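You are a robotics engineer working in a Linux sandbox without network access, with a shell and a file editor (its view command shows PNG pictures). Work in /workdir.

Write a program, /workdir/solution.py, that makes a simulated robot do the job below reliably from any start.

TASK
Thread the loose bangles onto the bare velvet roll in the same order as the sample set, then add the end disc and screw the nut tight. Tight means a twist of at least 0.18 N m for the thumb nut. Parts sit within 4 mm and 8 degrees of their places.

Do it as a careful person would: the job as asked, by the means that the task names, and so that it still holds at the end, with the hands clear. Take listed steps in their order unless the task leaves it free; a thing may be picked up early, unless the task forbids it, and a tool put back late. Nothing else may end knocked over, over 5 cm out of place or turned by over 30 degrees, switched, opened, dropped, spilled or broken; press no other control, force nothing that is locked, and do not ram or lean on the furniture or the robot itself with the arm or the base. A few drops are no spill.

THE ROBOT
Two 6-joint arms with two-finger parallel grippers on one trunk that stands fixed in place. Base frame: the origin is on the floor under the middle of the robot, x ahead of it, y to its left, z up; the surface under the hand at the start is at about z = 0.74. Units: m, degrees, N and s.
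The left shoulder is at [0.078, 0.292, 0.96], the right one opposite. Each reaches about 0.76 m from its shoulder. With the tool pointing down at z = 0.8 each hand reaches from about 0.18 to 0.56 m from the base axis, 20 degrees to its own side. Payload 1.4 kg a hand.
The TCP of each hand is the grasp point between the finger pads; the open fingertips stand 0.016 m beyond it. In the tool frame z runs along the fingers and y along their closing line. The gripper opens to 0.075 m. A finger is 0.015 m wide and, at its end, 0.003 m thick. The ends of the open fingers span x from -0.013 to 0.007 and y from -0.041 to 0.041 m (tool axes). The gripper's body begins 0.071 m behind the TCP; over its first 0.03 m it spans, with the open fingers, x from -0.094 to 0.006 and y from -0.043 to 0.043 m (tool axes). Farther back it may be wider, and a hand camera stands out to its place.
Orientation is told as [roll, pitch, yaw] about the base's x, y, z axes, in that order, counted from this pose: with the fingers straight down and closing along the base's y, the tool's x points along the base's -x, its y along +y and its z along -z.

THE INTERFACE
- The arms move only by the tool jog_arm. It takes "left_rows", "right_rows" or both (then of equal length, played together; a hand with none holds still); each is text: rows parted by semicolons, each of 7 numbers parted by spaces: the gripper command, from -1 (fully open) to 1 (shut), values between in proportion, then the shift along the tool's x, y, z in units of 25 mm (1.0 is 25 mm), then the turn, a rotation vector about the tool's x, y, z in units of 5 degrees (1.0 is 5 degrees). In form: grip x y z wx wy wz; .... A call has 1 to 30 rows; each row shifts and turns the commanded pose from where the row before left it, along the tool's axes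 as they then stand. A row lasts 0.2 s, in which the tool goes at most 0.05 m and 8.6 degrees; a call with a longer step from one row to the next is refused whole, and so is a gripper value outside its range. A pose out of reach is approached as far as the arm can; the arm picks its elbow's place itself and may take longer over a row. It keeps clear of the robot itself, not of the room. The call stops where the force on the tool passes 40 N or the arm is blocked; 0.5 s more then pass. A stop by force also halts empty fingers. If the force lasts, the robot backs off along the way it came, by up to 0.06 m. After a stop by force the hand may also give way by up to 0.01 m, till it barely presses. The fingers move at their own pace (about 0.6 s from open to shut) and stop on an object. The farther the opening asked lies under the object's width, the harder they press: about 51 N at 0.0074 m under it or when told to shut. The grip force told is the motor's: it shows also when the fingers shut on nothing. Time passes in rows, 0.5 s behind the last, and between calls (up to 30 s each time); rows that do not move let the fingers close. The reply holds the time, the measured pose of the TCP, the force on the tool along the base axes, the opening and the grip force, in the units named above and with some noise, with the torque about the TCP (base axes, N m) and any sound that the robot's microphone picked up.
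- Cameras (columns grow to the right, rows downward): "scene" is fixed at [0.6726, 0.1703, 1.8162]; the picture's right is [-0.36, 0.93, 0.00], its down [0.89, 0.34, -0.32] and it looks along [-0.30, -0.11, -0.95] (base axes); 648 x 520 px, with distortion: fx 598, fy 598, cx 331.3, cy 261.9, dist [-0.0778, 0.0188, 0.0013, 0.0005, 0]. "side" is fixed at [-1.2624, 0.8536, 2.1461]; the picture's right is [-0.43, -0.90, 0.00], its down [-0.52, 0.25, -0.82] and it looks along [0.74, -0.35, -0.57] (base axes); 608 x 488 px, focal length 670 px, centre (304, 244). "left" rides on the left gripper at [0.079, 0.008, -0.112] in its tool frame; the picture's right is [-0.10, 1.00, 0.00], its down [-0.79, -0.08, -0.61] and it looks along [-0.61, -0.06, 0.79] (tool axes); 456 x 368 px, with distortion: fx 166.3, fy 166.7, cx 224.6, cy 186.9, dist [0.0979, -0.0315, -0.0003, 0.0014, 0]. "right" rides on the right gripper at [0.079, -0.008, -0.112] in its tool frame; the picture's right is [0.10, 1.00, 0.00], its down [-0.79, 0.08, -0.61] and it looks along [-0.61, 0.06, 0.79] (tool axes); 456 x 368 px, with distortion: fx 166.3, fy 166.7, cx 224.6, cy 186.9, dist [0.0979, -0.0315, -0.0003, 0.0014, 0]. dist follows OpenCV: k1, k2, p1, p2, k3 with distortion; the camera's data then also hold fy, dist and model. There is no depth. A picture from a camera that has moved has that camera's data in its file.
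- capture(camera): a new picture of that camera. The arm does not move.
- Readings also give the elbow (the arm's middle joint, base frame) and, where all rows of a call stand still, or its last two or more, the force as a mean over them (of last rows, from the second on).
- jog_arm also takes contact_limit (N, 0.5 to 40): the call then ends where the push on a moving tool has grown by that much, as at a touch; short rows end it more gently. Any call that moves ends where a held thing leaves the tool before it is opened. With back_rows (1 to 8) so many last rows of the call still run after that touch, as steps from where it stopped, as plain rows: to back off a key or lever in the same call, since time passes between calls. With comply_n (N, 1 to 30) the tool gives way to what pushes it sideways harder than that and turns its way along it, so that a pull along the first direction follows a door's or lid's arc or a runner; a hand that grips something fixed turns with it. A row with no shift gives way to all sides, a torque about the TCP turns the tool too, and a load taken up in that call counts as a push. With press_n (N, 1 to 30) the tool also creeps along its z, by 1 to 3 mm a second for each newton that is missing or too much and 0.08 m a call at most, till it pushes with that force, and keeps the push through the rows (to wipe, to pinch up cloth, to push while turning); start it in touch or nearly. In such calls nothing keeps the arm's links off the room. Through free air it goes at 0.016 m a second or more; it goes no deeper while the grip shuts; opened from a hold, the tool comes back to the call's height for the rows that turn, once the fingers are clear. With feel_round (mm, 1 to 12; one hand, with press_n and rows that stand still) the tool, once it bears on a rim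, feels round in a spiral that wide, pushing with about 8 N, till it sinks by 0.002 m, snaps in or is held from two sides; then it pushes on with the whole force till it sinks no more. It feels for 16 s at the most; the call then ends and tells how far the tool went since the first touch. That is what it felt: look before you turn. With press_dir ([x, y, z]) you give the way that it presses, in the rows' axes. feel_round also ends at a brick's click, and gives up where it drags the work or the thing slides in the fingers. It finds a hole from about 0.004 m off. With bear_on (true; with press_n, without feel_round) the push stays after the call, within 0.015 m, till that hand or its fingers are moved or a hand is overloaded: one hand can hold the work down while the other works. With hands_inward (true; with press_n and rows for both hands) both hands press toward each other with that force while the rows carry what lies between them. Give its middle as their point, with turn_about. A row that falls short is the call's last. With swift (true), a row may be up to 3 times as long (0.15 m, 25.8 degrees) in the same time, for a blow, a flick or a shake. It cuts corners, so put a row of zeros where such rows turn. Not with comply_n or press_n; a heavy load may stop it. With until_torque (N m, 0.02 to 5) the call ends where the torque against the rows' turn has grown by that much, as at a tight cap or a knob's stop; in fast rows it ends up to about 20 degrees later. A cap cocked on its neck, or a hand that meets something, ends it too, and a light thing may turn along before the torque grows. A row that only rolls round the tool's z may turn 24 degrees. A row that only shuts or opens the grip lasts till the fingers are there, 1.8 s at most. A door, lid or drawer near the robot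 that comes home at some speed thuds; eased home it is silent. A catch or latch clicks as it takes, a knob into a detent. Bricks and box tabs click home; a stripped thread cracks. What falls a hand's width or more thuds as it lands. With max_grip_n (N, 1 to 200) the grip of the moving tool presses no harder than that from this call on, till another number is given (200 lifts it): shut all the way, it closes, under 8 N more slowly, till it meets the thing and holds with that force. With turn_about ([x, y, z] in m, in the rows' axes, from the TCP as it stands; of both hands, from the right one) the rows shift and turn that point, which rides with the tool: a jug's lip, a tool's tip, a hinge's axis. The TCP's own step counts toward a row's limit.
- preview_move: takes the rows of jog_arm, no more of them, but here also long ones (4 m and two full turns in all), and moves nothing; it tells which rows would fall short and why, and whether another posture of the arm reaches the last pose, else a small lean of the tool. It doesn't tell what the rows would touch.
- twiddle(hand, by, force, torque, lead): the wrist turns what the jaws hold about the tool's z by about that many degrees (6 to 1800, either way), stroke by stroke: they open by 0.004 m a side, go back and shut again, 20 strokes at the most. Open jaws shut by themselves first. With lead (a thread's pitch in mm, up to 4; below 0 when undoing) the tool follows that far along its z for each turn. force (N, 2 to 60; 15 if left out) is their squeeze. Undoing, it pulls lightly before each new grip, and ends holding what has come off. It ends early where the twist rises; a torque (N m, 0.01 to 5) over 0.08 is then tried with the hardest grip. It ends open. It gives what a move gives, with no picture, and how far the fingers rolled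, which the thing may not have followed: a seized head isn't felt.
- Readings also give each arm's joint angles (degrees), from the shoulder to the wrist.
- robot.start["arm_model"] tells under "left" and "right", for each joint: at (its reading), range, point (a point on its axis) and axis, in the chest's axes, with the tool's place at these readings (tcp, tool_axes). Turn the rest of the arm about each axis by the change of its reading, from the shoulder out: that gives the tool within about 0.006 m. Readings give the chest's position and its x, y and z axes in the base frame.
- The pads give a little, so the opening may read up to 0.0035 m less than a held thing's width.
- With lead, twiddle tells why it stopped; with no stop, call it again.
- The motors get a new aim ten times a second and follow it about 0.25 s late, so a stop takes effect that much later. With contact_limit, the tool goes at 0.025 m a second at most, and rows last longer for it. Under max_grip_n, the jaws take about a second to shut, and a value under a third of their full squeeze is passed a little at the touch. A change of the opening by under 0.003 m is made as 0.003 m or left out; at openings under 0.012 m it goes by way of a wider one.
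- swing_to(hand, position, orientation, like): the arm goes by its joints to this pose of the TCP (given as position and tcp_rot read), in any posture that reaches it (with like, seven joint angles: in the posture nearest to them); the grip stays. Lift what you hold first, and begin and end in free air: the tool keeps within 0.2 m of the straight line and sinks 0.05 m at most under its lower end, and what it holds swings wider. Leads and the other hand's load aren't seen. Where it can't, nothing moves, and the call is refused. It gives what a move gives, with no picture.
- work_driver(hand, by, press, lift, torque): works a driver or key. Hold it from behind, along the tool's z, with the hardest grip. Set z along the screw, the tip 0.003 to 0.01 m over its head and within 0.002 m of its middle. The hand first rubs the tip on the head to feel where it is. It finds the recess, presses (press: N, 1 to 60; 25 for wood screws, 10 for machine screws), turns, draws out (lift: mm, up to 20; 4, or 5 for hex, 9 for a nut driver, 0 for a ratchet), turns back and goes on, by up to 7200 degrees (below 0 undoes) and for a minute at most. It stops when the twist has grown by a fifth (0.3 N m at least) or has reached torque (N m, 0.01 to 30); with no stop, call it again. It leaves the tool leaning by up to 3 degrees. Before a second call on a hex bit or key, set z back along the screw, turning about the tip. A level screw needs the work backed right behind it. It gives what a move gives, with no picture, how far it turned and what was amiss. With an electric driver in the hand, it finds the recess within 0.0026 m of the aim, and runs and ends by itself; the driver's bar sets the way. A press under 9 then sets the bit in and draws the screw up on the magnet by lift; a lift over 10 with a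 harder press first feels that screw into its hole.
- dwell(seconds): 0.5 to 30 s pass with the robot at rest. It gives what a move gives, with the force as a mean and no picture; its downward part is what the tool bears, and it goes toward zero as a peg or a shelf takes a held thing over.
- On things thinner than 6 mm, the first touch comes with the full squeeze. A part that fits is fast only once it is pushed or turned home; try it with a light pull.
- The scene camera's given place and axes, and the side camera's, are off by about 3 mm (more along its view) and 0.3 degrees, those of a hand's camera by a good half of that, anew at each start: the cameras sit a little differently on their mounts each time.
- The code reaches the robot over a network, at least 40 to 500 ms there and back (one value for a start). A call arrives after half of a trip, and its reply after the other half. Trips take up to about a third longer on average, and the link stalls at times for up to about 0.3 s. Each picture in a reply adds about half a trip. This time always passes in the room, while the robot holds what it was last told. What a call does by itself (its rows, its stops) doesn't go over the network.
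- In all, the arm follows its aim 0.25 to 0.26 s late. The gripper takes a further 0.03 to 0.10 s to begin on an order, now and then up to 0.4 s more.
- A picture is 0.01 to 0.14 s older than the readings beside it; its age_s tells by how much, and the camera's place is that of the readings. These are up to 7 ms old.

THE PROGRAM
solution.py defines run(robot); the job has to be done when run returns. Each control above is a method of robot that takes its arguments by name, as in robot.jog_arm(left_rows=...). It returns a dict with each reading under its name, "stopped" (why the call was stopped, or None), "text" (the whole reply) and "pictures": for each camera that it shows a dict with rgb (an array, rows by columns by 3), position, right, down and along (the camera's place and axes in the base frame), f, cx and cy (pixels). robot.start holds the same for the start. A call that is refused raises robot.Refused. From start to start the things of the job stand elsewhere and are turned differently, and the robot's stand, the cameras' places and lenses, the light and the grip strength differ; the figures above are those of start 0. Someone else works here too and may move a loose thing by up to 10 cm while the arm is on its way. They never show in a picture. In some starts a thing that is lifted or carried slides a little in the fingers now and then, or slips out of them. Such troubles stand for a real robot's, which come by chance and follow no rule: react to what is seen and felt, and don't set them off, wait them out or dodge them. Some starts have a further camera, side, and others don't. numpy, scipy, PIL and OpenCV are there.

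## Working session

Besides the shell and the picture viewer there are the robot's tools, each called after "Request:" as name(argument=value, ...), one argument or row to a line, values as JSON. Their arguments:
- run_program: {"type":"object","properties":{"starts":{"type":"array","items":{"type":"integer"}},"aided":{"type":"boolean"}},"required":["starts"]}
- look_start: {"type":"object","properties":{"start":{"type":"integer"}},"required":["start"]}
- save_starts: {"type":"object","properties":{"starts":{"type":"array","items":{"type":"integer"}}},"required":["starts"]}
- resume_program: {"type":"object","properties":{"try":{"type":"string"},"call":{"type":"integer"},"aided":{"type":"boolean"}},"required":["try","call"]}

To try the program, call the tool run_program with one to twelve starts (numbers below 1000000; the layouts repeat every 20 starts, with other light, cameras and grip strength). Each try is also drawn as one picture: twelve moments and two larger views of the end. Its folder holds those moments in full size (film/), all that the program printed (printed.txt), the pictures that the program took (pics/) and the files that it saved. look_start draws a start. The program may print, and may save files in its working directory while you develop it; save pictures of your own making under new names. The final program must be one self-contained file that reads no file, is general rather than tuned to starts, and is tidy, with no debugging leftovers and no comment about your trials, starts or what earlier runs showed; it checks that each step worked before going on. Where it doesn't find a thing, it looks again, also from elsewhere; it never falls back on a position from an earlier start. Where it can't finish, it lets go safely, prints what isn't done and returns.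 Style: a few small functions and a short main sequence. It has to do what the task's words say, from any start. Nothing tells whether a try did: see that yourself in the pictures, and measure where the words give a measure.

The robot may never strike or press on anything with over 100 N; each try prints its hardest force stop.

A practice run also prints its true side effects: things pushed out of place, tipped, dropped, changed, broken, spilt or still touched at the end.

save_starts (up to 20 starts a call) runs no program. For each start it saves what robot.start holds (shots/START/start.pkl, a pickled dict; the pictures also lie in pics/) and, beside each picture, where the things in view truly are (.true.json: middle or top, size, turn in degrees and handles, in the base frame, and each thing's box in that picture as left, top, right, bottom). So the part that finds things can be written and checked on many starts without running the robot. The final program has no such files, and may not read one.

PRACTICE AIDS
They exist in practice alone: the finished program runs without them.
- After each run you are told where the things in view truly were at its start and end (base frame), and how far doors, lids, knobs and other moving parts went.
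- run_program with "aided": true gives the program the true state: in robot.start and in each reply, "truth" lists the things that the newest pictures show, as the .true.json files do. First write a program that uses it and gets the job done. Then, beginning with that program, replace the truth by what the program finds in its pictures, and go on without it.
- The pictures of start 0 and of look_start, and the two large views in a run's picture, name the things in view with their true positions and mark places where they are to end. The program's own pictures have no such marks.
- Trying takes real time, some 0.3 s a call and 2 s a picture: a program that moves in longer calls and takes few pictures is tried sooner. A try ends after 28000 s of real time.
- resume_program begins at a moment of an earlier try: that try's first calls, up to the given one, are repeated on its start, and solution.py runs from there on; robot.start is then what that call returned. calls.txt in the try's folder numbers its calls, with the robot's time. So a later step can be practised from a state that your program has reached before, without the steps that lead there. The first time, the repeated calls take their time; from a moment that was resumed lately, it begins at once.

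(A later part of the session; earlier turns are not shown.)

```bash
cd /workdir; cat src/50_arm.py src/40_world.py
```

```text
# ---------------------------------------------------------------- arms

OPEN = 0.075
TRAVEL = 1.0  # height at which the hands pass over everything
LAG = np.array([0.001, -0.0015, -0.006])  # the aim's usual lead over a settled hand: outward, sideways and up
RUN_UP = np.array([1.5, -2.5, -2.5, 3.0, 0, 0]) * np.array([1, 1, 0.6, 0.3, 0.1, 0, 0])[:, None] ** [1.5, 1, 1, 1, 1, 1]  # degrees, by rows


Held = namedtuple("Held", "kind centre lean")  # a part's middle in the tool's frame, and the lean at which it is level


class Setback(Exception):
    """A step did not work, and may be tried again."""


class Arm:
    """One arm. Joint angles are as the motors read them; places and axes are true ones."""

    def __init__(self, robot, side, world):
        self.robot, self.side, self.world = robot, side, world
        self.out = 1 if side == "left" else -1
        self.slot = np.arange(len(DOUBT)) + len(DOUBT) * (side == "right")
        self.chain = Chain(robot.start["arm_model"][side], np.array(robot.start["chest position"]))
        self.read(robot.start)
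        (p, R), (eye, axes) = self.chain.pose(self.q), camera_pose(robot.start["pictures"][side])
        self.mount = R.T @ (eye - p), R.T @ axes
        self.aim, self.gap = self.q, OPEN
        self.lag, self.settled = LAG, 0
        self.held, self.aside = None, 0.0  # `aside`: where along the closing line the camera sees the middle of the grip
        self.other, self.parked = None, False

    def read(self, reply):
        self.reply = {key[len(self.side) + 1:]: value for key, value in reply.items() if key.startswith(self.side)}
        roll, pitch, yaw = self.reply["tcp_rot"]
        self.q = self.chain.angles(np.array(self.reply["position"]), tool_axes(yaw, -pitch, roll))

    def offsets(self, q, errors):
        reach = (apart(self.chain.pose(q)[0], self.chain.shoulder) - 0.35) / 0.15
        return errors[..., :6] + errors[..., 6:8] @ np.eye(6)[1:3] * reach[..., None]

    def true(self, q, errors=None):
        errors = self.world.state[self.slot] if errors is None else errors
        p, R = self.chain.pose(q + self.offsets(q, errors))
        return p + errors[..., 8:11], R

    def camera(self, q, errors=None):
        errors = self.world.state[self.slot] if errors is None else errors
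        p, R = self.true(q, errors)
        return p + apply(R, self.mount[0] + errors[..., 11:14]), R @ self.mount[1] @ turn(errors[..., 14:17])

    def angles(self, p, R):
        errors = self.world.state[self.slot]
        q = self.chain.angles(p - errors[8:11], R)
        return q - self.offsets(np.nan_to_num(q) - errors[:6], errors)

    def picture(self):
        return dict(self.robot.capture(camera=self.side)["pictures"][self.side], gap=self.reply["finger_gap"])

    def look(self):
        return View(self.picture(), self)

    def send(self, aims, **options):
        """Run through joint aims, in rows short enough for jog_arm; returns why it stopped, if it did."""
        aims = np.vstack([self.aim, np.clip(aims, self.chain.low + 0.2, self.chain.high - 0.2)])
        if np.isnan(aims).any():
            raise Setback("a pose is out of reach")
        counts = (abs(np.diff(aims, axis=0)) @ [1.5, 1.3, 1.2, 1, 1, 1] / 8.2).astype(int) + 1
        aims = np.vstack([self.aim] + [np.linspace(a, b, n + 1)[1:] for a, b, n in zip(aims, aims[1:], counts)])
        p, R = self.chain.pose(aims[:31])
        back = R[:-1].transpose(0, 2, 1)
        rows = np.column_stack([np.full(len(back), 1 - 2 * self.gap / OPEN), apply(back, np.diff(p, axis=0)) / 0.025,
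                                Rotation.from_matrix(back @ R[1:]).as_rotvec(degrees=True) / 5])
        text = ";".join(" ".join(f"{value:.5f}" for value in row) for row in rows)
        reply = self.robot.jog_arm(**{self.side + "_rows": text}, **options)
        self.read(reply)
        stopped, done = reply["stopped"], len(rows)
        if not stopped and "out of reach" in reply["text"]:  # the robot has cut its aim short
            stopped = "it would meet the robot or leave its reach"
            self.renew(self.q)
        self.aim = self.q if stopped else aims[done]
        if stopped and "left the tool" in stopped:  # a light grip is also told as lost; the next picture settles it
            stopped, done = None, np.linalg.norm(aims[:done] - self.q, axis=1).argmin()
        return stopped or (self.send(aims[done + 1:], **options) if done + 1 < len(aims) else None)

    def renew(self, aim):
        """Tell the robot the aim outright, in free air; rows are only steps, and a stop may have shifted them."""
        p, R = self.chain.pose(aim)
        angles = Rotation.from_matrix(R @ tool_axes(0, 0)).as_euler("xyz", degrees=True)
        with contextlib.suppress(self.robot.Refused):
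            self.read(self.robot.swing_to(hand=self.side, position=p.tolist(), orientation=angles.tolist(), like=self.reply["joint angles"]))

    def follow(self, aims):
        stopped = self.send(aims)
        if stopped:
            raise Setback(f"the {self.side} arm stopped: {stopped}")

    def settle(self, p, R, within=1.0, level=0.15):
        """Come down onto a pose with a run-up in each joint, so that friction leaves about the same lag as last time.

        It is done again till the hand is `within` so far of it; a miss in height counts by the share `level`.
        """
        facing = turn(UP, heading(p - self.chain.shoulder))
        for _ in range(6):
            self.follow(self.angles(p + facing @ self.lag, R) + RUN_UP)
            here, axes = self.true(self.q)
            miss = p + R @ GRIP - here - axes @ GRIP
            self.settled += 1
            self.lag = (self.lag + miss @ facing * max(0.3, 0.8 / self.settled ** 0.5)).clip(LAG - 0.009, LAG + 0.009)
            dbg('settle', self, miss)
            if np.linalg.norm(miss * [1, 1, level]) < within:
                break

    def sink(self, depth):
        """Go on straight down from a settled pose; returns how far the hand went."""
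        p, R = self.true(self.q)
        self.follow(self.aim - self.angles(p, R) + self.angles(p - np.linspace(0, depth, 7)[1:, None] * UP, R))
        return p[2] - self.true(self.q)[0][2]

    def slide(self, by):
        """Shift the hand along a straight line."""
        p, R = self.true(self.q)
        self.follow(self.angles(p + np.linspace(0, 1, 5)[1:, None] * by, R))

    def grip(self, *gaps):
        """The fingers overshoot a long step, so a gentle grip is made in several."""
        for self.gap in gaps:
            self.send([self.aim] * 2)

    def column(self, p, R):
        """Joint angles from a pose straight up to the height of travel, leaning outward as far as the reach needs."""
        rise = np.maximum(TRAVEL - p[..., 2], 0)[..., None, None] * np.linspace(0, 1, 7)[:, None]
        tips = turn(np.cross(unit((p - self.chain.shoulder) * [1, 1, 0]), UP)[..., None, :], np.arange(0, 60, 2.5))
        q = self.angles(p[..., None, None, :] + rise[..., None] * UP, (tips @ R[..., None, :, :])[..., None, :, :, :])
        least = np.minimum(self.chain.margin(q), 2.5).argmax(-1)
        return np.take_along_axis(q, least[..., None, None], axis=-2)[..., 0, :]

    def visit(self, p, R, alone=True):
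        """Up, across and down to a pose; as a rule once the other arm is out of the way."""
        if alone and not self.other.parked:
            self.other.park()
        self.parked, self.settled, self.lag = False, 0, self.lag.clip(LAG - 0.004, LAG + 0.004)
        here, axes = self.true(self.q)
        if np.linalg.norm(p - here) < 0.02 and Rotation.from_matrix(axes.T @ R).magnitude() < 0.3:
            return self.follow([self.angles(p, R)])
        down = self.column(p, R)[::-1]
        self.follow(np.vstack([self.column(here, axes)[6 * (here[2] > TRAVEL - 0.015):], down[0]]))
        self.renew(self.aim)
        if p[2] < TRAVEL:
            self.follow(down[1:])

    def park(self):
        rest = self.angles(np.array([0.23, 0.45 * self.out, 1.14]), tool_axes(30 * self.out, 45))
        self.follow(np.vstack([self.column(*self.true(self.q)), rest]))
        self.parked = True


# ---------------------------------------------------------------- planning

GRIP = np.array([0.001, 0, 0.012])  # the point of the tool that goes onto a part's axis
TIPS = np.array([[0.007, 0, 0.016], [-0.009, 0, 0.016]])  # the corners of the fingers' ends
FINGER = [(-0.009, 0.0395, 0.012, 0.004), (0.003, 0.0395, 0.012, 0.004), (-0.02, 0.044, -0.01, 0.009), (0, 0.044, -0.01, 0.008),
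          (-0.04, 0.046, -0.03, 0.01), (-0.005, 0.046, -0.035, 0.012), (-0.075, 0.05, -0.06, 0.016),
          (-0.04, 0.05, -0.06, 0.016), (-0.005, 0.05, -0.06, 0.016), (-0.07, 0.02, -0.098, 0.028), (-0.02, 0.02, -0.098, 0.028)]
HAND = np.array([(x, side * y, z, r) for x, y, z, r in FINGER for side in (1, -1)]
                + [(0.04, 0, -0.12, 0.025), (0.085, 0, -0.12, 0.022), (-0.044, 0, -0.166, 0.045)])  # balls that fill the hand
HOVER = 0.04
STEP = 12  # degrees of the nut's turn between two readings of the twist
YAWS, LEANS = np.arange(-100.0, 101, 10), np.append(np.arange(-20.0, 36, 4), np.arange(36, 70, 6))


def hand_balls(arm, q, errors=None):
    """Centres and radii of balls that fill the hand, the wrist and the forearm at joint angles `q`."""
    q = np.nan_to_num(q)
    p, R = arm.true(q, errors)
    wrist = p + apply(R, arm.chain.wrist)
    elbow, end, read = arm.chain.joints(q)
    links = [wrist + apply(R @ turn(UP, -q[..., 5]), -0.055 * X)] + [wrist - read + end + (elbow - end) * t for t in (0, 0.25, 0.5)]
    centres = [p[..., None, :] + HAND[:, :3] @ np.swapaxes(R, -1, -2), np.stack(links, -2)]
    return np.concatenate(centres, axis=-2), np.append(HAND[:, 3], [0.04, 0.036, 0.032, 0.032])


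def beside(points, place, radius, top):
    """Distance from an upright cylinder."""
    return np.maximum(apart(points, place) - radius, points[..., 2] - top)


def from_robot(arm, points):
    """Distance from the robot's platform and from the arm's own base."""
    return np.minimum(np.linalg.norm((abs(points) - PLATFORM).clip(0), axis=-1), beside(points, arm.chain.shoulder, 0.06, 1.02))


def from_stands(world, points, skip):
    """Distance from the roll, the sample set and its card."""
    gaps = [beside(points, thing.place, 0.056, BOARD + BASE_TOP) + 0.008 for thing in world.stands.values()]
    gaps += [beside(points, thing.place, 0.031, BOARD + 0.193) for thing in world.stands.values() if thing is not skip]
    gaps += [beside(points, world.stands["sample"].place + [-0.062, y, 0], 0.012, BOARD + 0.045) + 0.008 for y in (-0.025, 0, 0.025)]
    return np.min(gaps, axis=0)


def clearance(arm, q, skip=None):
    """Room round the hand at joint angles `q`: to what is fixed or tall, and to the loose parts.

    The robot keeps clear of itself by its readings, so the hand needs room where it is read to be, too.
    The room to both sides of the work is not known, and the arm stays out of it.
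    """
    (balls, radii), read = hand_balls(arm, q), hand_balls(arm, q, 0 * DOUBT)[0]
    fixed = [from_robot(arm, balls), from_robot(arm, read) - 0.007, from_stands(arm.world, balls, skip),
             balls[..., 2] - BOARD + (radii < 0.02), np.maximum(0.55, abs(balls[..., :1, 1] + balls[..., 1:2, 1]) / 2 + 0.14) - abs(balls[..., 1])]
    loose = [beside(balls, thing.place, SHAPES[thing.kind].corner[:, 0].max(), thing.place[2] + 0.015)
             for thing in arm.world.things if thing is not skip]
    return [(np.min(gaps + [balls[..., 0] * 0 + 1], axis=0) - radii).min(-1) for gaps in (fixed, loose)]


def merit(arm, p, R, skip=None, rise=HOVER):
    """How good these poses are, to be reached from straight above; far below zero where they will not do."""
    q = np.concatenate([arm.angles(p, R)[..., None, :], arm.column(p + rise * UP, R)], axis=-2)
    margin = np.minimum(arm.chain.margin(q[..., 0, :]), arm.chain.margin(arm.angles(p + rise * UP, R)))
    fixed, loose = (gaps.min(-1) for gaps in clearance(arm, q, skip))
    value = np.minimum(margin, 12) / 12 + np.minimum(fixed, 0.025) * 100 + np.minimum(loose, 0.008) * 200 - abs(q[..., 0, 5]) / 150
    return value - 100 * ((margin < 2.5) | (arm.chain.margin(q).min(-1) < 1) | (fixed < 0.002))


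def hidden(arm, p, R, centre, skip):
    """How much it counts against these poses that the platform or a stand hides a part from the hand's camera."""
    eye, rim = (p + apply(R, arm.mount[0]))[..., None, None, :], centre + 0.028 * circle(6)[:, None]
    rays = rim + (eye - rim) * np.linspace(0.15, 0.95, 20)[:, None]
    share = (np.minimum(from_robot(arm, rays) - 0.005, from_stands(arm.world, rays, skip)) < 0.001).any(-1).mean(-1)
    return np.interp(share, [0, 0.2, 0.7], [0, 1.5, 30])


def holding(kind, centre, axis, R):
    """Where the tool stands when it holds a part, with the fingertips just off the ground."""
    slope = abs(R[..., 2, 1]) * 0.01
    up = dict(ruby=0.004, nut=0.002).get(kind, -0.0005) + slope - HEIGHT[kind] / 2 - (axis @ R @ (TIPS - GRIP).T).min(-1)
    return centre - apply(R, GRIP) + up[..., None] * axis


def standing(point, R):
    """Where the tool stands when its fingertips are just down to a point's height, on both sides of it."""
    return point - apply(R, [0.003, 0, 0.016]) * [1, 1, 0] - (R[..., 2, :] @ TIPS.T).min(-1)[..., None] * UP


def grasps(arm, kind, centre, axis=UP, skip=None, rise=HOVER, blocked=()):
    """For each lean, the best orientation in which to hold a part at this place, and its merit.

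    The fingers close level; above all on a bangle that hangs on the roll, which would else be pressed against it.
    """
    R = frame(axis) @ tool_axes(heading(centre - arm.chain.shoulder) + YAWS, LEANS[:, None])
    p = holding(kind, centre, axis, R)
    value = merit(arm, p, R, skip, rise) - hidden(arm, p, R, centre, skip) - (20 if centre[2] > BOARD + 0.1 else 2) * abs(R[..., 2, 1])
    value -= sum(25 * (R[..., 1] @ line) ** 8 for line in blocked)
    return R[np.arange(len(R)), value.argmax(1)], value.max(1)


def plan_pick(arms, thing):
    """Merit, arm and orientation for taking a part; if at all possible such that this hand can put it on the roll."""
    kind, roll, options = thing.kind, thing.world.stands["roll"], []
    for arm in arms:
        R, here = grasps(arm, kind, thing.place, thing.axis, roll if thing.place[2] > BOARD + 0.1 else thing, blocked=thing.blocked)
        there = grasps(arm, kind, roll.place + poised(kind) * UP, UP, roll, HOVER + 0.015)[1]
        value = here + np.where((there > -50) & (abs(LEANS - 12) <= 20), there, -20) - abs(LEANS - 16) / 20 - (LEANS - 32).clip(0) / 4
        options.append((value.max(), arm, R[value.argmax()]))
    return max(options, key=lambda option: option[0])


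def plan_carry(arm, centre, lean, skip=None):
    """Merit and yaw for holding the part in the hand at this place."""
    yaws = heading(centre - arm.chain.shoulder) + YAWS
    R = tool_axes(yaws, lean)
    p = centre - apply(R, arm.held.centre)
    value = merit(arm, p, R, skip) - hidden(arm, p, R, centre, skip)
    return value.max(), yaws[value.argmax()]


def plan_watch(arm, p, R):
    """Merit and pose for the other hand, to see the top of the roll across this hand's line of sight.

    Its wide-angle camera sees finest what is near and well to the side of the picture.
    """
    other, roll = arm.other, arm.world.stands["roll"]
    top, swerves = roll.place + ROLL_TOP * UP, np.arange(-36, 37, 12)
    swerve, aside, far, lean = (grid.ravel() for grid in np.meshgrid(
        np.append(swerves, swerves + 180), [-50, -38, 0, 38, 50], np.arange(0.17, 0.34, 0.02), [12, 28]))
    ray, axes = apply(turn(UP, heading(R[:, 1]) + swerve), X), tool_axes(heading(R[:, 1]) + swerve + aside, lean)
    eye = apply(axes, other.mount[0])
    places = top + 0.06 * UP - far[:, None] * ray - eye * [1, 1, 0]
    keep = other.chain.margin(other.angles(places, axes)) > 2.5
    if not keep.any():
        return -100, p, R
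    places, axes, ray, sight = places[keep], axes[keep], ray[keep], (top - places - eye)[keep]
    q = other.angles(places, axes)
    mine, radii = hand_balls(arm, arm.angles(p + np.array([0, 0.025, 0.05])[:, None] * UP, R))
    theirs = hand_balls(other, q + (other.q - q) * np.array([0, 0.2, 0.45])[:, None, None])[0][..., None, None, :]
    gap = (np.linalg.norm(theirs - mine, axis=-1) - radii - radii[:, None, None]).min((0, -1, -2, -3))
    local = apply(np.swapaxes(axes @ other.mount[1], 1, 2), np.array([sight + way * 0.03 * R[:, 0] * [1, 1, 0] for way in (1, -1)]))
    ends = local[..., :2] / local[..., 2:]
    behind = top + sight[:, None] * np.linspace(0.2, 1.5, 10)[:, None]
    value = merit(other, places, axes, rise=0) + 4 * np.log2(np.linalg.norm(ends[0] - ends[1], axis=1) / np.linalg.norm(R[:2, 0]) / 0.2)
    value += 8 * abs(ray @ R[:, 1]) + 60 * np.minimum(gap, 0.05) - 100 * ((gap < 0.03) | (abs(ends[..., 0]).max(0) > 1.17))
    value -= 2 * (from_stands(arm.world, behind, roll) < 0.02).any(1) + hidden(other, places, axes, top - 0.1 * UP, roll) / 4
    return value.max(), places[value.argmax()], axes[value.argmax()]


def plan_nudge(arms, top, way):
    """Merit, arm and orientation for lowering the fingertips beside the roll's top, with the closing line about this way."""
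    options = []
    for arm in arms:
        R = tool_axes(heading(top - arm.chain.shoulder) + YAWS, LEANS[abs(LEANS - 20) <= 12][:, None]).reshape(-1, 3, 3)
        value = merit(arm, standing(top - 0.012 * UP, R), R, arm.world.stands["roll"]) + 10 * abs(R[..., 1] @ way) - 3 * R[:, 2, 2]
        options.append((value.max(), arm, R[value.argmax()]))
    return max(options, key=lambda option: option[0])


def plan_strokes(arms, nut):
    """Arm and orientations, in clockwise steps, of a wide stroke round the nut."""
    options = []
    for arm in arms:
        for lean in LEANS[abs(LEANS - 16) <= 16]:
            R = tool_axes(heading(nut - arm.chain.shoulder) + np.arange(96, -97, -STEP), lean)
            value = merit(arm, holding("nut", nut, UP, R), R, arm.world.stands["roll"], 0.01)
            options += [(count + value[first:first + count].min() - lean / 8, arm, R[first:first + count])
                        for count in range(4, 11) for first in range(len(R) - count + 1)]
    return max(options, key=lambda option: option[0])


# ---------------------------------------------------------------- map and self-calibration

# How far an arm's readings may be off: six joint offsets, two sags, the mount, the camera's place and turn.
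DOUBT = np.array([0.5, 1, 1, 3.5, 2, 3.5, 0.5, 0.4] + [0.01] * 3 + [0.002] * 3 + [0.2] * 3)
PLAY = np.array([0.06, 0.06, 0.06, 0.1, 0.1, 0.1])  # degrees of backlash


class Thing:
    """A part or a stand on the map; its place is kept in the world's filter."""

    def __init__(self, world, sight):
        self.world, self.slot = world, len(world.state) + np.arange(3)
        self.votes, self.checked = Counter({sight.kind: 0}), False
        self.blocked = []  # closing lines with which it could not be seen or taken
        world.state, world.cover = np.append(world.state, sight.centre), np.pad(world.cover, (0, 3))
        self.put(sight.centre)

    @property
    def kind(self):
        return self.votes.most_common(1)[0][0]

    @property
    def place(self):
        return self.world.state[self.slot]

    @property
    def axis(self):
        return unit(self.tilts) if angle(unit(self.tilts), UP) > 5 else UP

    def put(self, place):
        """Forget where it was: it lies about here, on the board or the table, or hangs on the roll."""
        loose = self.kind in HEIGHT
        cover = self.world.cover
        cover[self.slot] = cover[:, self.slot] = 0
        cover[self.slot, self.slot] = np.square([0.05, 0.05, 0.007 if loose else 0.0005])
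        low = BOARD + (HEIGHT[self.kind] / 2 - 0.002 if loose else 0)
        self.world.state[self.slot] = [*place[:2], place[2] if loose and place[2] > BOARD + 0.1 else low]
        self.tilts = 1e-6 * UP  # weighted sum of the axes seen

    def loosen(self, by):
        """Let the next pictures count for more than the earlier ones."""
        self.world.cover[self.slot, self.slot] += by ** 2
        self.tilts = unit(self.tilts) * 0.1


class World:
    """One Kalman filter for both arms' errors and the places of all things seen."""

    def __init__(self):
        self.state, self.cover = np.zeros(2 * len(DOUBT)), np.diag(np.tile(DOUBT, 2) ** 2)
        self.things, self.stands, self.vacated = [], {}, []
        self.stack, self.parts = (), ()  # the parts on the roll, and all that belong there
        self.caught = None  # a part that hangs aslant on the roll
        self.shifts = itertools.cycle([0, 1, -1])  # each tour of the table looks from other places

    def screens(self):
        return [(stand(*(self.stack if kind == "roll" else FULL)), thing.place, UP) for kind, thing in self.stands.items()]

    def match(self, sights, reach):
        """Pair sights with the things on the map; what is not on it yet is added."""
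        pairs = {}
        for sight in sights:
            def distance(thing):
                return apart(thing.place, sight.centre) * (1 if thing.kind == sight.kind else reach / 0.035)

            thing = min(self.things, key=distance, default=None)
            if thing is None or distance(thing) > reach:
                thing = Thing(self, sight)
                self.things.append(thing)
            pairs.setdefault(thing, sight)
        return pairs

    def take_in(self, view, pairs):
        """Learn from what one picture shows; the nearer a thing, the more its kind and tilt count."""
        points = []
        for thing, sight in pairs.items():
            weight = (sight.quality * 0.3 / np.linalg.norm(sight.centre - view.eye)) ** 3
            thing.votes[sight.kind] += weight
            for height in [0.0, ROLL_TOP] if sight.kind == "roll" else [0.0]:
                points.append((thing, height, view.axes.T @ (sight.centre + height * sight.axis - view.eye)))
            if sight.kind == thing.kind:
                thing.tilts = thing.tilts + weight * sight.axis
        if points:
            self.update(view.arm, view.q, points)

    def update(self, arm, q, sights):
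        """Take in points seen from joint angles `q`: (thing, height above its place, point in the camera's frame)."""
        state = self.state
        self.cover[arm.slot[:6], arm.slot[:6]] += 0.02 ** 2  # the offsets change a little with the posture
        for _ in range(3):
            trials = state[arm.slot] + np.vstack([0 * DOUBT, np.diag(DOUBT * 1e-3)])
            eyes, axes = arm.camera(q, trials)
            H, miss = np.zeros((len(sights), 3, len(state))), np.zeros((len(sights), 3))
            noise = np.zeros((len(sights), 3, len(sights), 3))
            for i, (thing, height, point) in enumerate(sights):
                expected = apply(axes.transpose(0, 2, 1), state[thing.slot] + height * UP - eyes)
                H[i][:, arm.slot] = (expected[1:] - expected[0]).T / (DOUBT * 1e-3)
                H[i][:, thing.slot], miss[i] = axes[0].T, point - expected[0]
                far, depth = np.linalg.norm(point), dict(nut=0.04, pearl=0.025, ruby=0.02, sample=0.03).get(thing.kind, 0.01)
                own = (0.0003 ** 2 + (0.002 * far) ** 2) * np.eye(3) + depth ** 2 * (1 + (far / 0.25) ** 2) * np.outer(point, point)
                noise[i, :, i] = own * max(1, miss[i] @ np.linalg.solve(own, miss[i]) / 9 if state is not self.state else 1)
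            H, noise = H.reshape(-1, len(state)), noise.reshape(miss.size, -1)
            play = H[:, arm.slot[:6]] * PLAY
            gain = np.linalg.solve(H @ self.cover @ H.T + noise + play @ play.T, H @ self.cover).T
            state = self.state + gain @ (miss.ravel() + H @ (state - self.state))
        self.state, self.cover = state, self.cover - gain @ H @ self.cover
        self.cover = (self.cover + self.cover.T) / 2
```

```bash
cd /workdir; cat src/30_vision.py
```

```text
# ---------------------------------------------------------------- seeing

def camera_pose(picture):
    axes = np.column_stack([picture["right"], picture["down"], picture["along"]])
    return np.array(picture["position"], float), Rotation.from_matrix(axes).as_matrix()


class View:
    """A hand camera's picture together with where the camera and the tool really were."""

    def __init__(self, picture, arm):
        eye, axes = camera_pose(picture)
        R = axes @ arm.mount[1].T
        self.q = arm.chain.angles(eye - R @ arm.mount[0], R)
        (self.eye, self.axes), self.tool, self.gap = arm.camera(self.q), arm.true(self.q), picture["gap"]
        self.rgb = picture["rgb"].astype(np.float32) + 12
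        self.focal = np.array([picture["f"], picture.get("fy", picture["f"])])
        self.middle, self.lens = np.array([picture["cx"], picture["cy"]]), picture.get("dist", np.zeros(5))
        self.arm, self.screens = arm, arm.world.screens()  # (shape, centre, axis) of solids that may stand in the way

    def pixel(self, points):
        local = (points - self.eye) @ self.axes
        x, y = np.moveaxis(local[..., :2] / np.maximum(local[..., 2:], 1e-3), -1, 0)
        k1, k2, p1, p2, k3 = self.lens
        r2 = np.minimum(x * x + y * y, 3.2)
        grow = 1 + r2 * (k1 + r2 * (k2 + r2 * k3))
        bent = [x * grow + 2 * p1 * x * y + p2 * (r2 + 2 * x * x), y * grow + p1 * (r2 + 2 * y * y) + 2 * p2 * x * y]
        return np.stack(bent, -1) * self.focal + self.middle

    def read(self, pixels):
        grid = pixels.reshape(-1, pixels.shape[-2], 2).astype(np.float32)
        values = cv2.remap(self.rgb, grid, None, cv2.INTER_CUBIC, borderMode=cv2.BORDER_REPLICATE)
        return np.maximum(values, 8).reshape(*pixels.shape[:-1], 3)

    def colours(self, points):
        """Logarithms of red, green and blue at points in the room."""
        return np.log(self.read(self.pixel(points)))

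    def framed(self, points):
        """Which points lie inside the picture and not behind the gripper or the platform."""
        pixels = self.pixel(points)
        inside = ((pixels > 2) & (pixels < np.array(self.rgb.shape[1::-1]) - 3)).all(-1)
        eye, ray = (self.eye - self.tool[0]) @ self.tool[1], (points - self.eye) @ self.tool[1]
        with np.errstate(all="ignore"):
            _, y, z = np.moveaxis(eye + ray * (0.007 - eye[0]) / ray[..., :1], -1, 0)
        beside = abs(y) - self.gap / 2
        finger = (z < 0.022) & (beside > -0.002 - 0.3 * (0.016 - z).clip(0)) & (beside < 0.006 + 0.5 * (0.016 - z))
        finger &= abs(eye[1] + ray[..., 1]) > self.gap / 2 + 0.003
        over = points + (self.eye - points) * ((PLATFORM[2] - points[..., 2:]) / (self.eye[2] - points[..., 2:])).clip(0, 1)
        return inside & (abs(over[..., :2]) > PLATFORM[:2] + 0.004).any(-1) & ~((ray[..., 0] < 0) & (finger | (z < -0.04)))

    def shows(self, points):
        seen = self.framed(points)
        for shape, centre, axis in self.screens:
            seen &= ~shape.hides((points - centre) @ frame(axis), (self.eye - centre) @ frame(axis))
        return seen


def edges(view, shape, centre, axis):
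    """A shape's edges that the picture can show, counted from its centre, and their share of all its edges."""
    R = shape.squeeze @ frame(axis)
    points, tangents, weights = shape.outline(np.linalg.solve(R, view.eye - centre))
    seen = view.shows(centre + points @ R.T)
    return points[seen] @ R.T, tangents[seen] @ R.T, weights[seen], weights[seen].sum() / weights.sum()


def tints(view, shape, centre, axis):
    """Colours found on a shape's faces, darkest first."""
    R = shape.squeeze @ frame(axis)
    points = centre + shape.surface(np.linalg.solve(R, view.eye - centre)) @ R.T
    seen = view.shows(points)
    colours = view.colours(points[seen] if seen.any() else centre[None])
    return colours[np.argsort(colours.sum(1))]


def edge_strength(view, points, tangents, weights, reach, own):
    """Contrast across edges, for every half pixel up to `reach` beside them.

    Given the thing's `own` colour, its contours count only where they lead from the background to that colour.
    """
    pixels = view.pixel(points)
    along = unit(view.pixel(points + 1e-4 * tangents) - pixels)
    across, offsets = along[:, ::-1] * [1, -1], np.arange(-reach - 0.5, reach + 0.6, 0.5)
    line = pixels[:, None] + offsets[:, None] * across[:, None]
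    profile = sum(view.read(line + shift * along[:, None]) for shift in (-1, 0, 1)) / 3
    level = profile.mean(1, keepdims=True) / 2 + profile.mean((1, 2), keepdims=True) / 2
    change = (profile[:, 2:] - profile[:, :-2]) / level
    strength = np.linalg.norm(change, axis=-1)
    if own is not None:
        strength *= ((change * (np.exp(own) - profile[:, :2].mean(1, keepdims=True))).sum(-1) > 0) | (weights < 1)[:, None]
    return pixels, across, offsets[1:-1], strength


def fit(view, shape, centre, axis=UP, slack=0.02, sway=10.0, rise=None, widths=(2, 1.5, 1, 0.7), plain=True):
    """Slide a shape onto its edges in the picture; returns centre, axis and how well they show (0 to 1).

    `slack` and `rise` (m) and `sway` (degrees) tell how far off the first guess may be; `plain` things have one colour.
    """
    trust = np.diag(np.array([slack, slack, rise or slack, np.radians(sway), np.radians(sway)]) ** -2.0)
    start, R0, moved = centre, frame(axis), np.zeros(5)
    for width in widths:
        local, tangents, weights, share = edges(view, shape, centre, axis)
        if share < 0.2:
            return centre, axis, 0.0
        R, own = np.eye(3), np.median(tints(view, shape, centre, axis), axis=0) if plain else None
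        for _ in range(3):
            points = centre + local @ R.T
            pixels, across, offsets, strength = edge_strength(view, points, tangents @ R.T, weights, np.ceil(3 * width), own)
            vote = (strength + 0.01) ** 3 * np.exp(-(offsets / width) ** 2 / 2)
            off = vote @ offsets / vote.sum(1)
            weight = weights * np.minimum(4 * strength[:, abs(offsets) <= width].max(1), 1) / (1 + (off / width) ** 2)
            ways = [X, Y, UP, np.cross(R0[:, 0], points - centre), np.cross(R0[:, 1], points - centre)]
            J = np.column_stack([((view.pixel(points + 1e-4 * way) - pixels) * across).sum(1) * 1e4 for way in ways])
            moved += np.linalg.solve(J.T * weight @ J + trust, J.T * weight @ off - trust @ moved)
            centre, tip = start + moved[:3], turn(R0[:, :2] @ np.degrees(moved[3:]))
            R, axis = turn(np.cross(axis, tip @ R0[:, 2]), 180 / np.pi) @ R, tip @ R0[:, 2]
    _, _, offsets, strength = edge_strength(view, centre + local @ R.T, tangents @ R.T, weights, 2.5, own)
    sharp = (strength[:, abs(offsets) < 0.6].max(1) - 0.02).clip(0) / (strength.max(1) + 0.02)
    return centre, axis, (sharp ** 2) @ weights / weights.sum() * min(1, 0.3 + share)


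def round_things(view, height, on, off, cell=0.003):
    """Places on a level plane where a circle of radius `on` differs all round from the radii `off`."""
    grid = np.stack(np.meshgrid(np.arange(0.1, 0.78, cell), np.arange(-0.66, 0.66, cell), [height], indexing="ij"), -1)[:, :, 0]
    top = cv2.GaussianBlur(view.colours(grid), (0, 0), 0.6)
    seen = view.framed(grid) & (unit(view.eye - grid)[..., 2] > 0.5)

    def shifted(by):
        return cv2.warpAffine(top, np.array([[1, 0, -by[1] / cell], [0, 1, -by[0] / cell]]), top.shape[1::-1])

    contrast = []
    for way in circle(16):
        here = shifted(way * on)
        steps = np.array([here - shifted(way * r) for r in off])
        contrast.append(steps.min(0).clip(0) + steps.max(0).clip(None, 0))
    contrast = np.array(contrast)
    score = np.sort((contrast * unit(contrast.mean(0))).sum(-1), axis=0)[3:9].mean(0)
    score *= ndimage.uniform_filter(seen * 1.0, int(2 * on / cell) + 3) > 0.85
    peaks = (score == ndimage.maximum_filter(score, 11)) & (score > 0.04)
    return grid[peaks][np.argsort(-score[peaks])]


Sight = namedtuple("Sight", "kind centre axis quality")
HUES = dict(blue=108, teal=173, green=228, gold=281)  # directions from grey, by (red, blue) against green
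PATTERNS = dict(green=(0.028, (0.016, 0.041)), ruby=(0.028, (0.05,)), disc=(0.019, (0.041,)), nut=(0.006, (0.024,)))


def hue(colour):
    return colour[..., [0, 2]] - colour[..., 1:2] - [0.09, -0.16]


def is_velvet(colour):
    red, blue = np.moveaxis(hue(colour), -1, 0)
    return (red > 0.05) & (blue > 0.15 - 0.2 * red) & (blue < 0.5)


def named(view, kind, centre, axis):
    """What a thing with the outline of `kind` is, by its colour; None if it is none of the parts."""
    colours = tints(view, SHAPES[kind], centre, axis)
    dark, light = np.median(colours[:len(colours) // 2 + 1], axis=0), colours[len(colours) * 3 // 4]
    ground = np.median(view.colours(centre + circle(16) * (0.025 if kind == "nut" else 0.045)), axis=0)
    shade = hue(dark) - hue(ground) * min(0.7, np.exp((dark - ground).mean())) * (kind in BANGLES)  # blur mixes the ground in
    strength, nearest = max((shade @ (turn(UP, way) @ X)[:2], name) for name, way in HUES.items())
    if kind == "nut":
        return kind if strength > 0.25 and nearest == "gold" else None
    inside = np.median(view.colours(centre + circle(12) @ frame(axis).T * 0.01), axis=0)
    solid = np.linalg.norm(inside - light) < 0.5 * np.linalg.norm(inside - ground)
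    brown = min(hue(light)[0], hue(dark)[0]) > 0.04 and -0.3 < hue(light)[1] < 0.12 and (light - ground).mean() < -0.1
    if solid and brown:
        return "disc"
    faint = max(0.15, 0.055 / np.linalg.norm(view.eye - centre)) + 0.1 * (nearest == "blue")
    if strength > faint and (dark - ground).mean() < -0.2:
        return nearest
    return "pearl" if (light - ground).mean() > -0.1 else "ruby" if (dark - ground).mean() < -0.5 else None


def recognise(view, kind, centre, axis=UP):
    """Fit a part from about here; if its colour tells of another kind, fit that one."""
    for _ in range(2):
        fits = [fit(view, SHAPES[kind], centre, axis, sway=1 if kind == "nut" else 12, plain=plain) for plain in {True, kind != "pearl"}]
        centre, axis, quality = max(fits, key=lambda found: found[2])
        likely = quality and abs(centre[2] - BOARD) < 0.05 and axis[2] > 0.8 and unit(view.eye - centre) @ axis > 0.35
        name = named(view, kind, centre, axis) if likely else None
        if name in (kind, None):
            break
        kind = name
    return Sight(kind, centre, axis, quality * (name == kind))


def recognise_tilted(view, kind, centre):
    """The best fit of a part that may lie flat or aslant."""
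    axes = [UP] + list(unit(UP + 0.3 * circle(5))) * (kind != "nut")
    return max((recognise(view, kind, centre, axis) for axis in axes), key=lambda sight: sight.quality)


def loose_parts(view, patterns=tuple(PATTERNS), known=()):
    """All parts that show well in a picture."""
    sights = list(known)
    for kind in patterns:
        for guess in round_things(view, BOARD + HEIGHT[kind] / 2 - 0.002, *PATTERNS[kind])[:12]:
            if view.shows(guess + circle(8) * 0.02).mean() > 0.6 and all(apart(guess, s.centre) > 0.04 or s.quality < 0.7 for s in sights):
                sights.append((recognise_tilted if kind == "ruby" else recognise)(view, kind, guess))
    found = []
    for sight in sorted(sights, key=lambda s: -s.quality):
        if sight.quality > 0.52 and all(apart(sight.centre, s.centre) > 0.035 for s in found):
            found.append(sight)
    return found


def velvet_share(view, roll, low, high):
    """How much of a stand's front shows bare velvet between two heights; what is hidden counts half."""
    heights = np.arange(low, high, 0.001)[:, None, None]
    ways = apply(turn(UP, heading(view.eye - roll.centre) + np.linspace(-40, 40, 17)), X)
    points = (roll.centre + heights * roll.axis + np.interp(heights, [0.15, ROLL_TOP], [0.0258, 0.017]) * ways).reshape(-1, 3)
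    return np.where(view.shows(points), is_velvet(view.colours(points)), 0.5).mean()


def fit_stand(view, kind, foot, parts=(), sway=4):
    """Fit the roll (carrying `parts`) or the sample set from about here."""
    shape = stand(*(parts if kind == "roll" else FULL))
    return Sight(kind, *fit(view, shape, foot, sway=sway, widths=(3, 2, 1.5, 1, 0.7), plain=False))


def recognise_stand(view, kind, foot):
    """Fit a stand that is not on the map yet; only the roll shows velvet."""
    sight = fit_stand(view, kind, foot)
    velvet = velvet_share(view, sight, 0.07, 0.15)
    return sight._replace(quality=sight.quality * (velvet > 0.6 if kind == "roll" else velvet < 0.35))


def stand_guesses(view):
    """Where a round base shows, or a nut or stud on top of a stand."""
    bases, tops = round_things(view, BOARD + 0.012, 0.046, (0.066,)), round_things(view, BOARD + 0.168, 0.02, (0.04,))
    return np.vstack([bases[:4], tops[:3]]) * [1, 1, 0] + BOARD * UP


def rests(kind, stack):
    """The ways in which a part may rest at the roll's top: tilt, height, and the offset toward which it leans."""
    ways = dict(disc=[(0, 0.167, 0)], nut=[(0, NUT_HOME, 0), (0, NUT_SET, 0), (26, 0.187, 0.009)]).get(kind) or [
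        (tilt, height + HEIGHT[kind] * 0.4, off) for tilt, height, off in ((17, 0.142, 0.001), (32, 0.143, 0.004), (43, 0.146, 0.009))]
    if kind in BANGLES and stack_top(stack) > 0.125:
        ways.append((0, stack_top(stack) + HEIGHT[kind] / 2 - 0.001, 0))
    return [(tilt, height, off, way) for tilt, height, off in ways for way in circle(12 if tilt else 1)]


def on_top(looks, kind):
    """The part at the roll's top, as it best fits all these looks at the roll."""
    sights = []
    for tilt, height, off, way in rests(kind, looks[0][0].arm.world.stack):
        qualities = []
        for view, roll in looks:
            view.screens = [(stand(), roll.centre, roll.axis)] * (kind in BANGLES)
            guess = roll.centre + height * roll.axis + off * way, turn(np.cross(roll.axis, way), tilt) @ roll.axis
            centre, axis, quality = fit(view, SHAPES[kind], *guess, slack=0.002 if tilt else 0.001, sway=6 if tilt and kind != "nut" else 2,
                                        rise=0.002 if tilt else 0.004, widths=(2, 1.2, 0.7))
            if kind in BANGLES:
                as_guessed = angle(axis, roll.axis) > 9 if tilt else 1.1 * (abs(centre - guess[0])[2] < 0.004)
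                quality *= as_guessed * (1 - is_velvet(tints(view, SHAPES[kind], centre, axis)).mean())
            qualities.append(quality)
        sights.append(Sight(kind, centre, axis, np.mean(qualities)))
    return max(sights, key=lambda sight: sight.quality)


BANDS = dict(gold=(0.17, -0.63, -0.22), teal=(-0.7, 0.07, -0.5), pearl=(-0.07, 0.02, 0.25), blue=(-0.28, 0.72, -0.5),
             green=(-0.6, -0.59, -0.48), ruby=(0.21, -0.11, -0.17), velvet=(0.31, 0.19, -0.2), base=(0.13, -0.05, -0.07))


def band_costs(view, sight):
    """For each millimetre up a stand's front, how far its hue and lightness are from each kind's; summed from the bottom."""
    foot, axis = sight.centre, sight.axis
    ways = apply(turn(UP, heading(view.eye - foot) + np.linspace(-40, 40, 31)), X)
    colours = view.colours(foot + np.arange(0.0105, 0.159, 0.001)[:, None, None] * axis + 0.03 * ways).mean(1)
    wood = view.colours(foot + BASE_TOP * axis + 0.041 * ways).mean()
    rows = np.column_stack([hue(colours), 0.6 * (colours.mean(1) - wood)])
    return {kind: np.append(0, np.linalg.norm(rows - band, axis=1).clip(0, 0.7).cumsum()) for kind, band in BANDS.items()}


def read_stack(view, sight):
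    """The bangles on a stand, bottom first: the run of known heights that best explains its bands of colour."""
    cost = band_costs(view, sight)
    best, top = {row: (cost["base"][row], ()) for row in range(14)}, len(cost["base"]) - 1
    for row in range(top):
        for kind in BANGLES if row in best else ():
            for end in round(HEIGHT[kind] * 1000) + row + np.arange(-1, 3):
                if end <= top:
                    option = best[row][0] + cost[kind][end] - cost[kind][row] + 0.5, best[row][1] + (kind,)
                    best[end] = min(best.get(end, option), option)
    return min((value + cost["velvet"][-1] - cost["velvet"][row], kinds) for row, (value, kinds) in best.items())[1]


def stack_gain(view, roll, stack, kind):
    """How much better one more bangle on the stack explains the roll's bands of colour; below zero if it is not there."""
    cost = band_costs(view, roll)

    def misfit(kinds):
        ends = np.cumsum([0] + [round(HEIGHT[name] * 1000) for name in kinds] + [200])[:, None] + np.arange(8, 19)
        ends = ends.clip(0, len(cost["base"]) - 1)
        spans = zip([*kinds, "velvet"], ends, ends[1:])
        return (cost["base"][ends[0]] + sum(cost[name][end] - cost[name][start] for name, start, end in spans)).min()

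    return (misfit(stack) - misfit(stack + (kind,))) / (HEIGHT[kind] * 1000)
```

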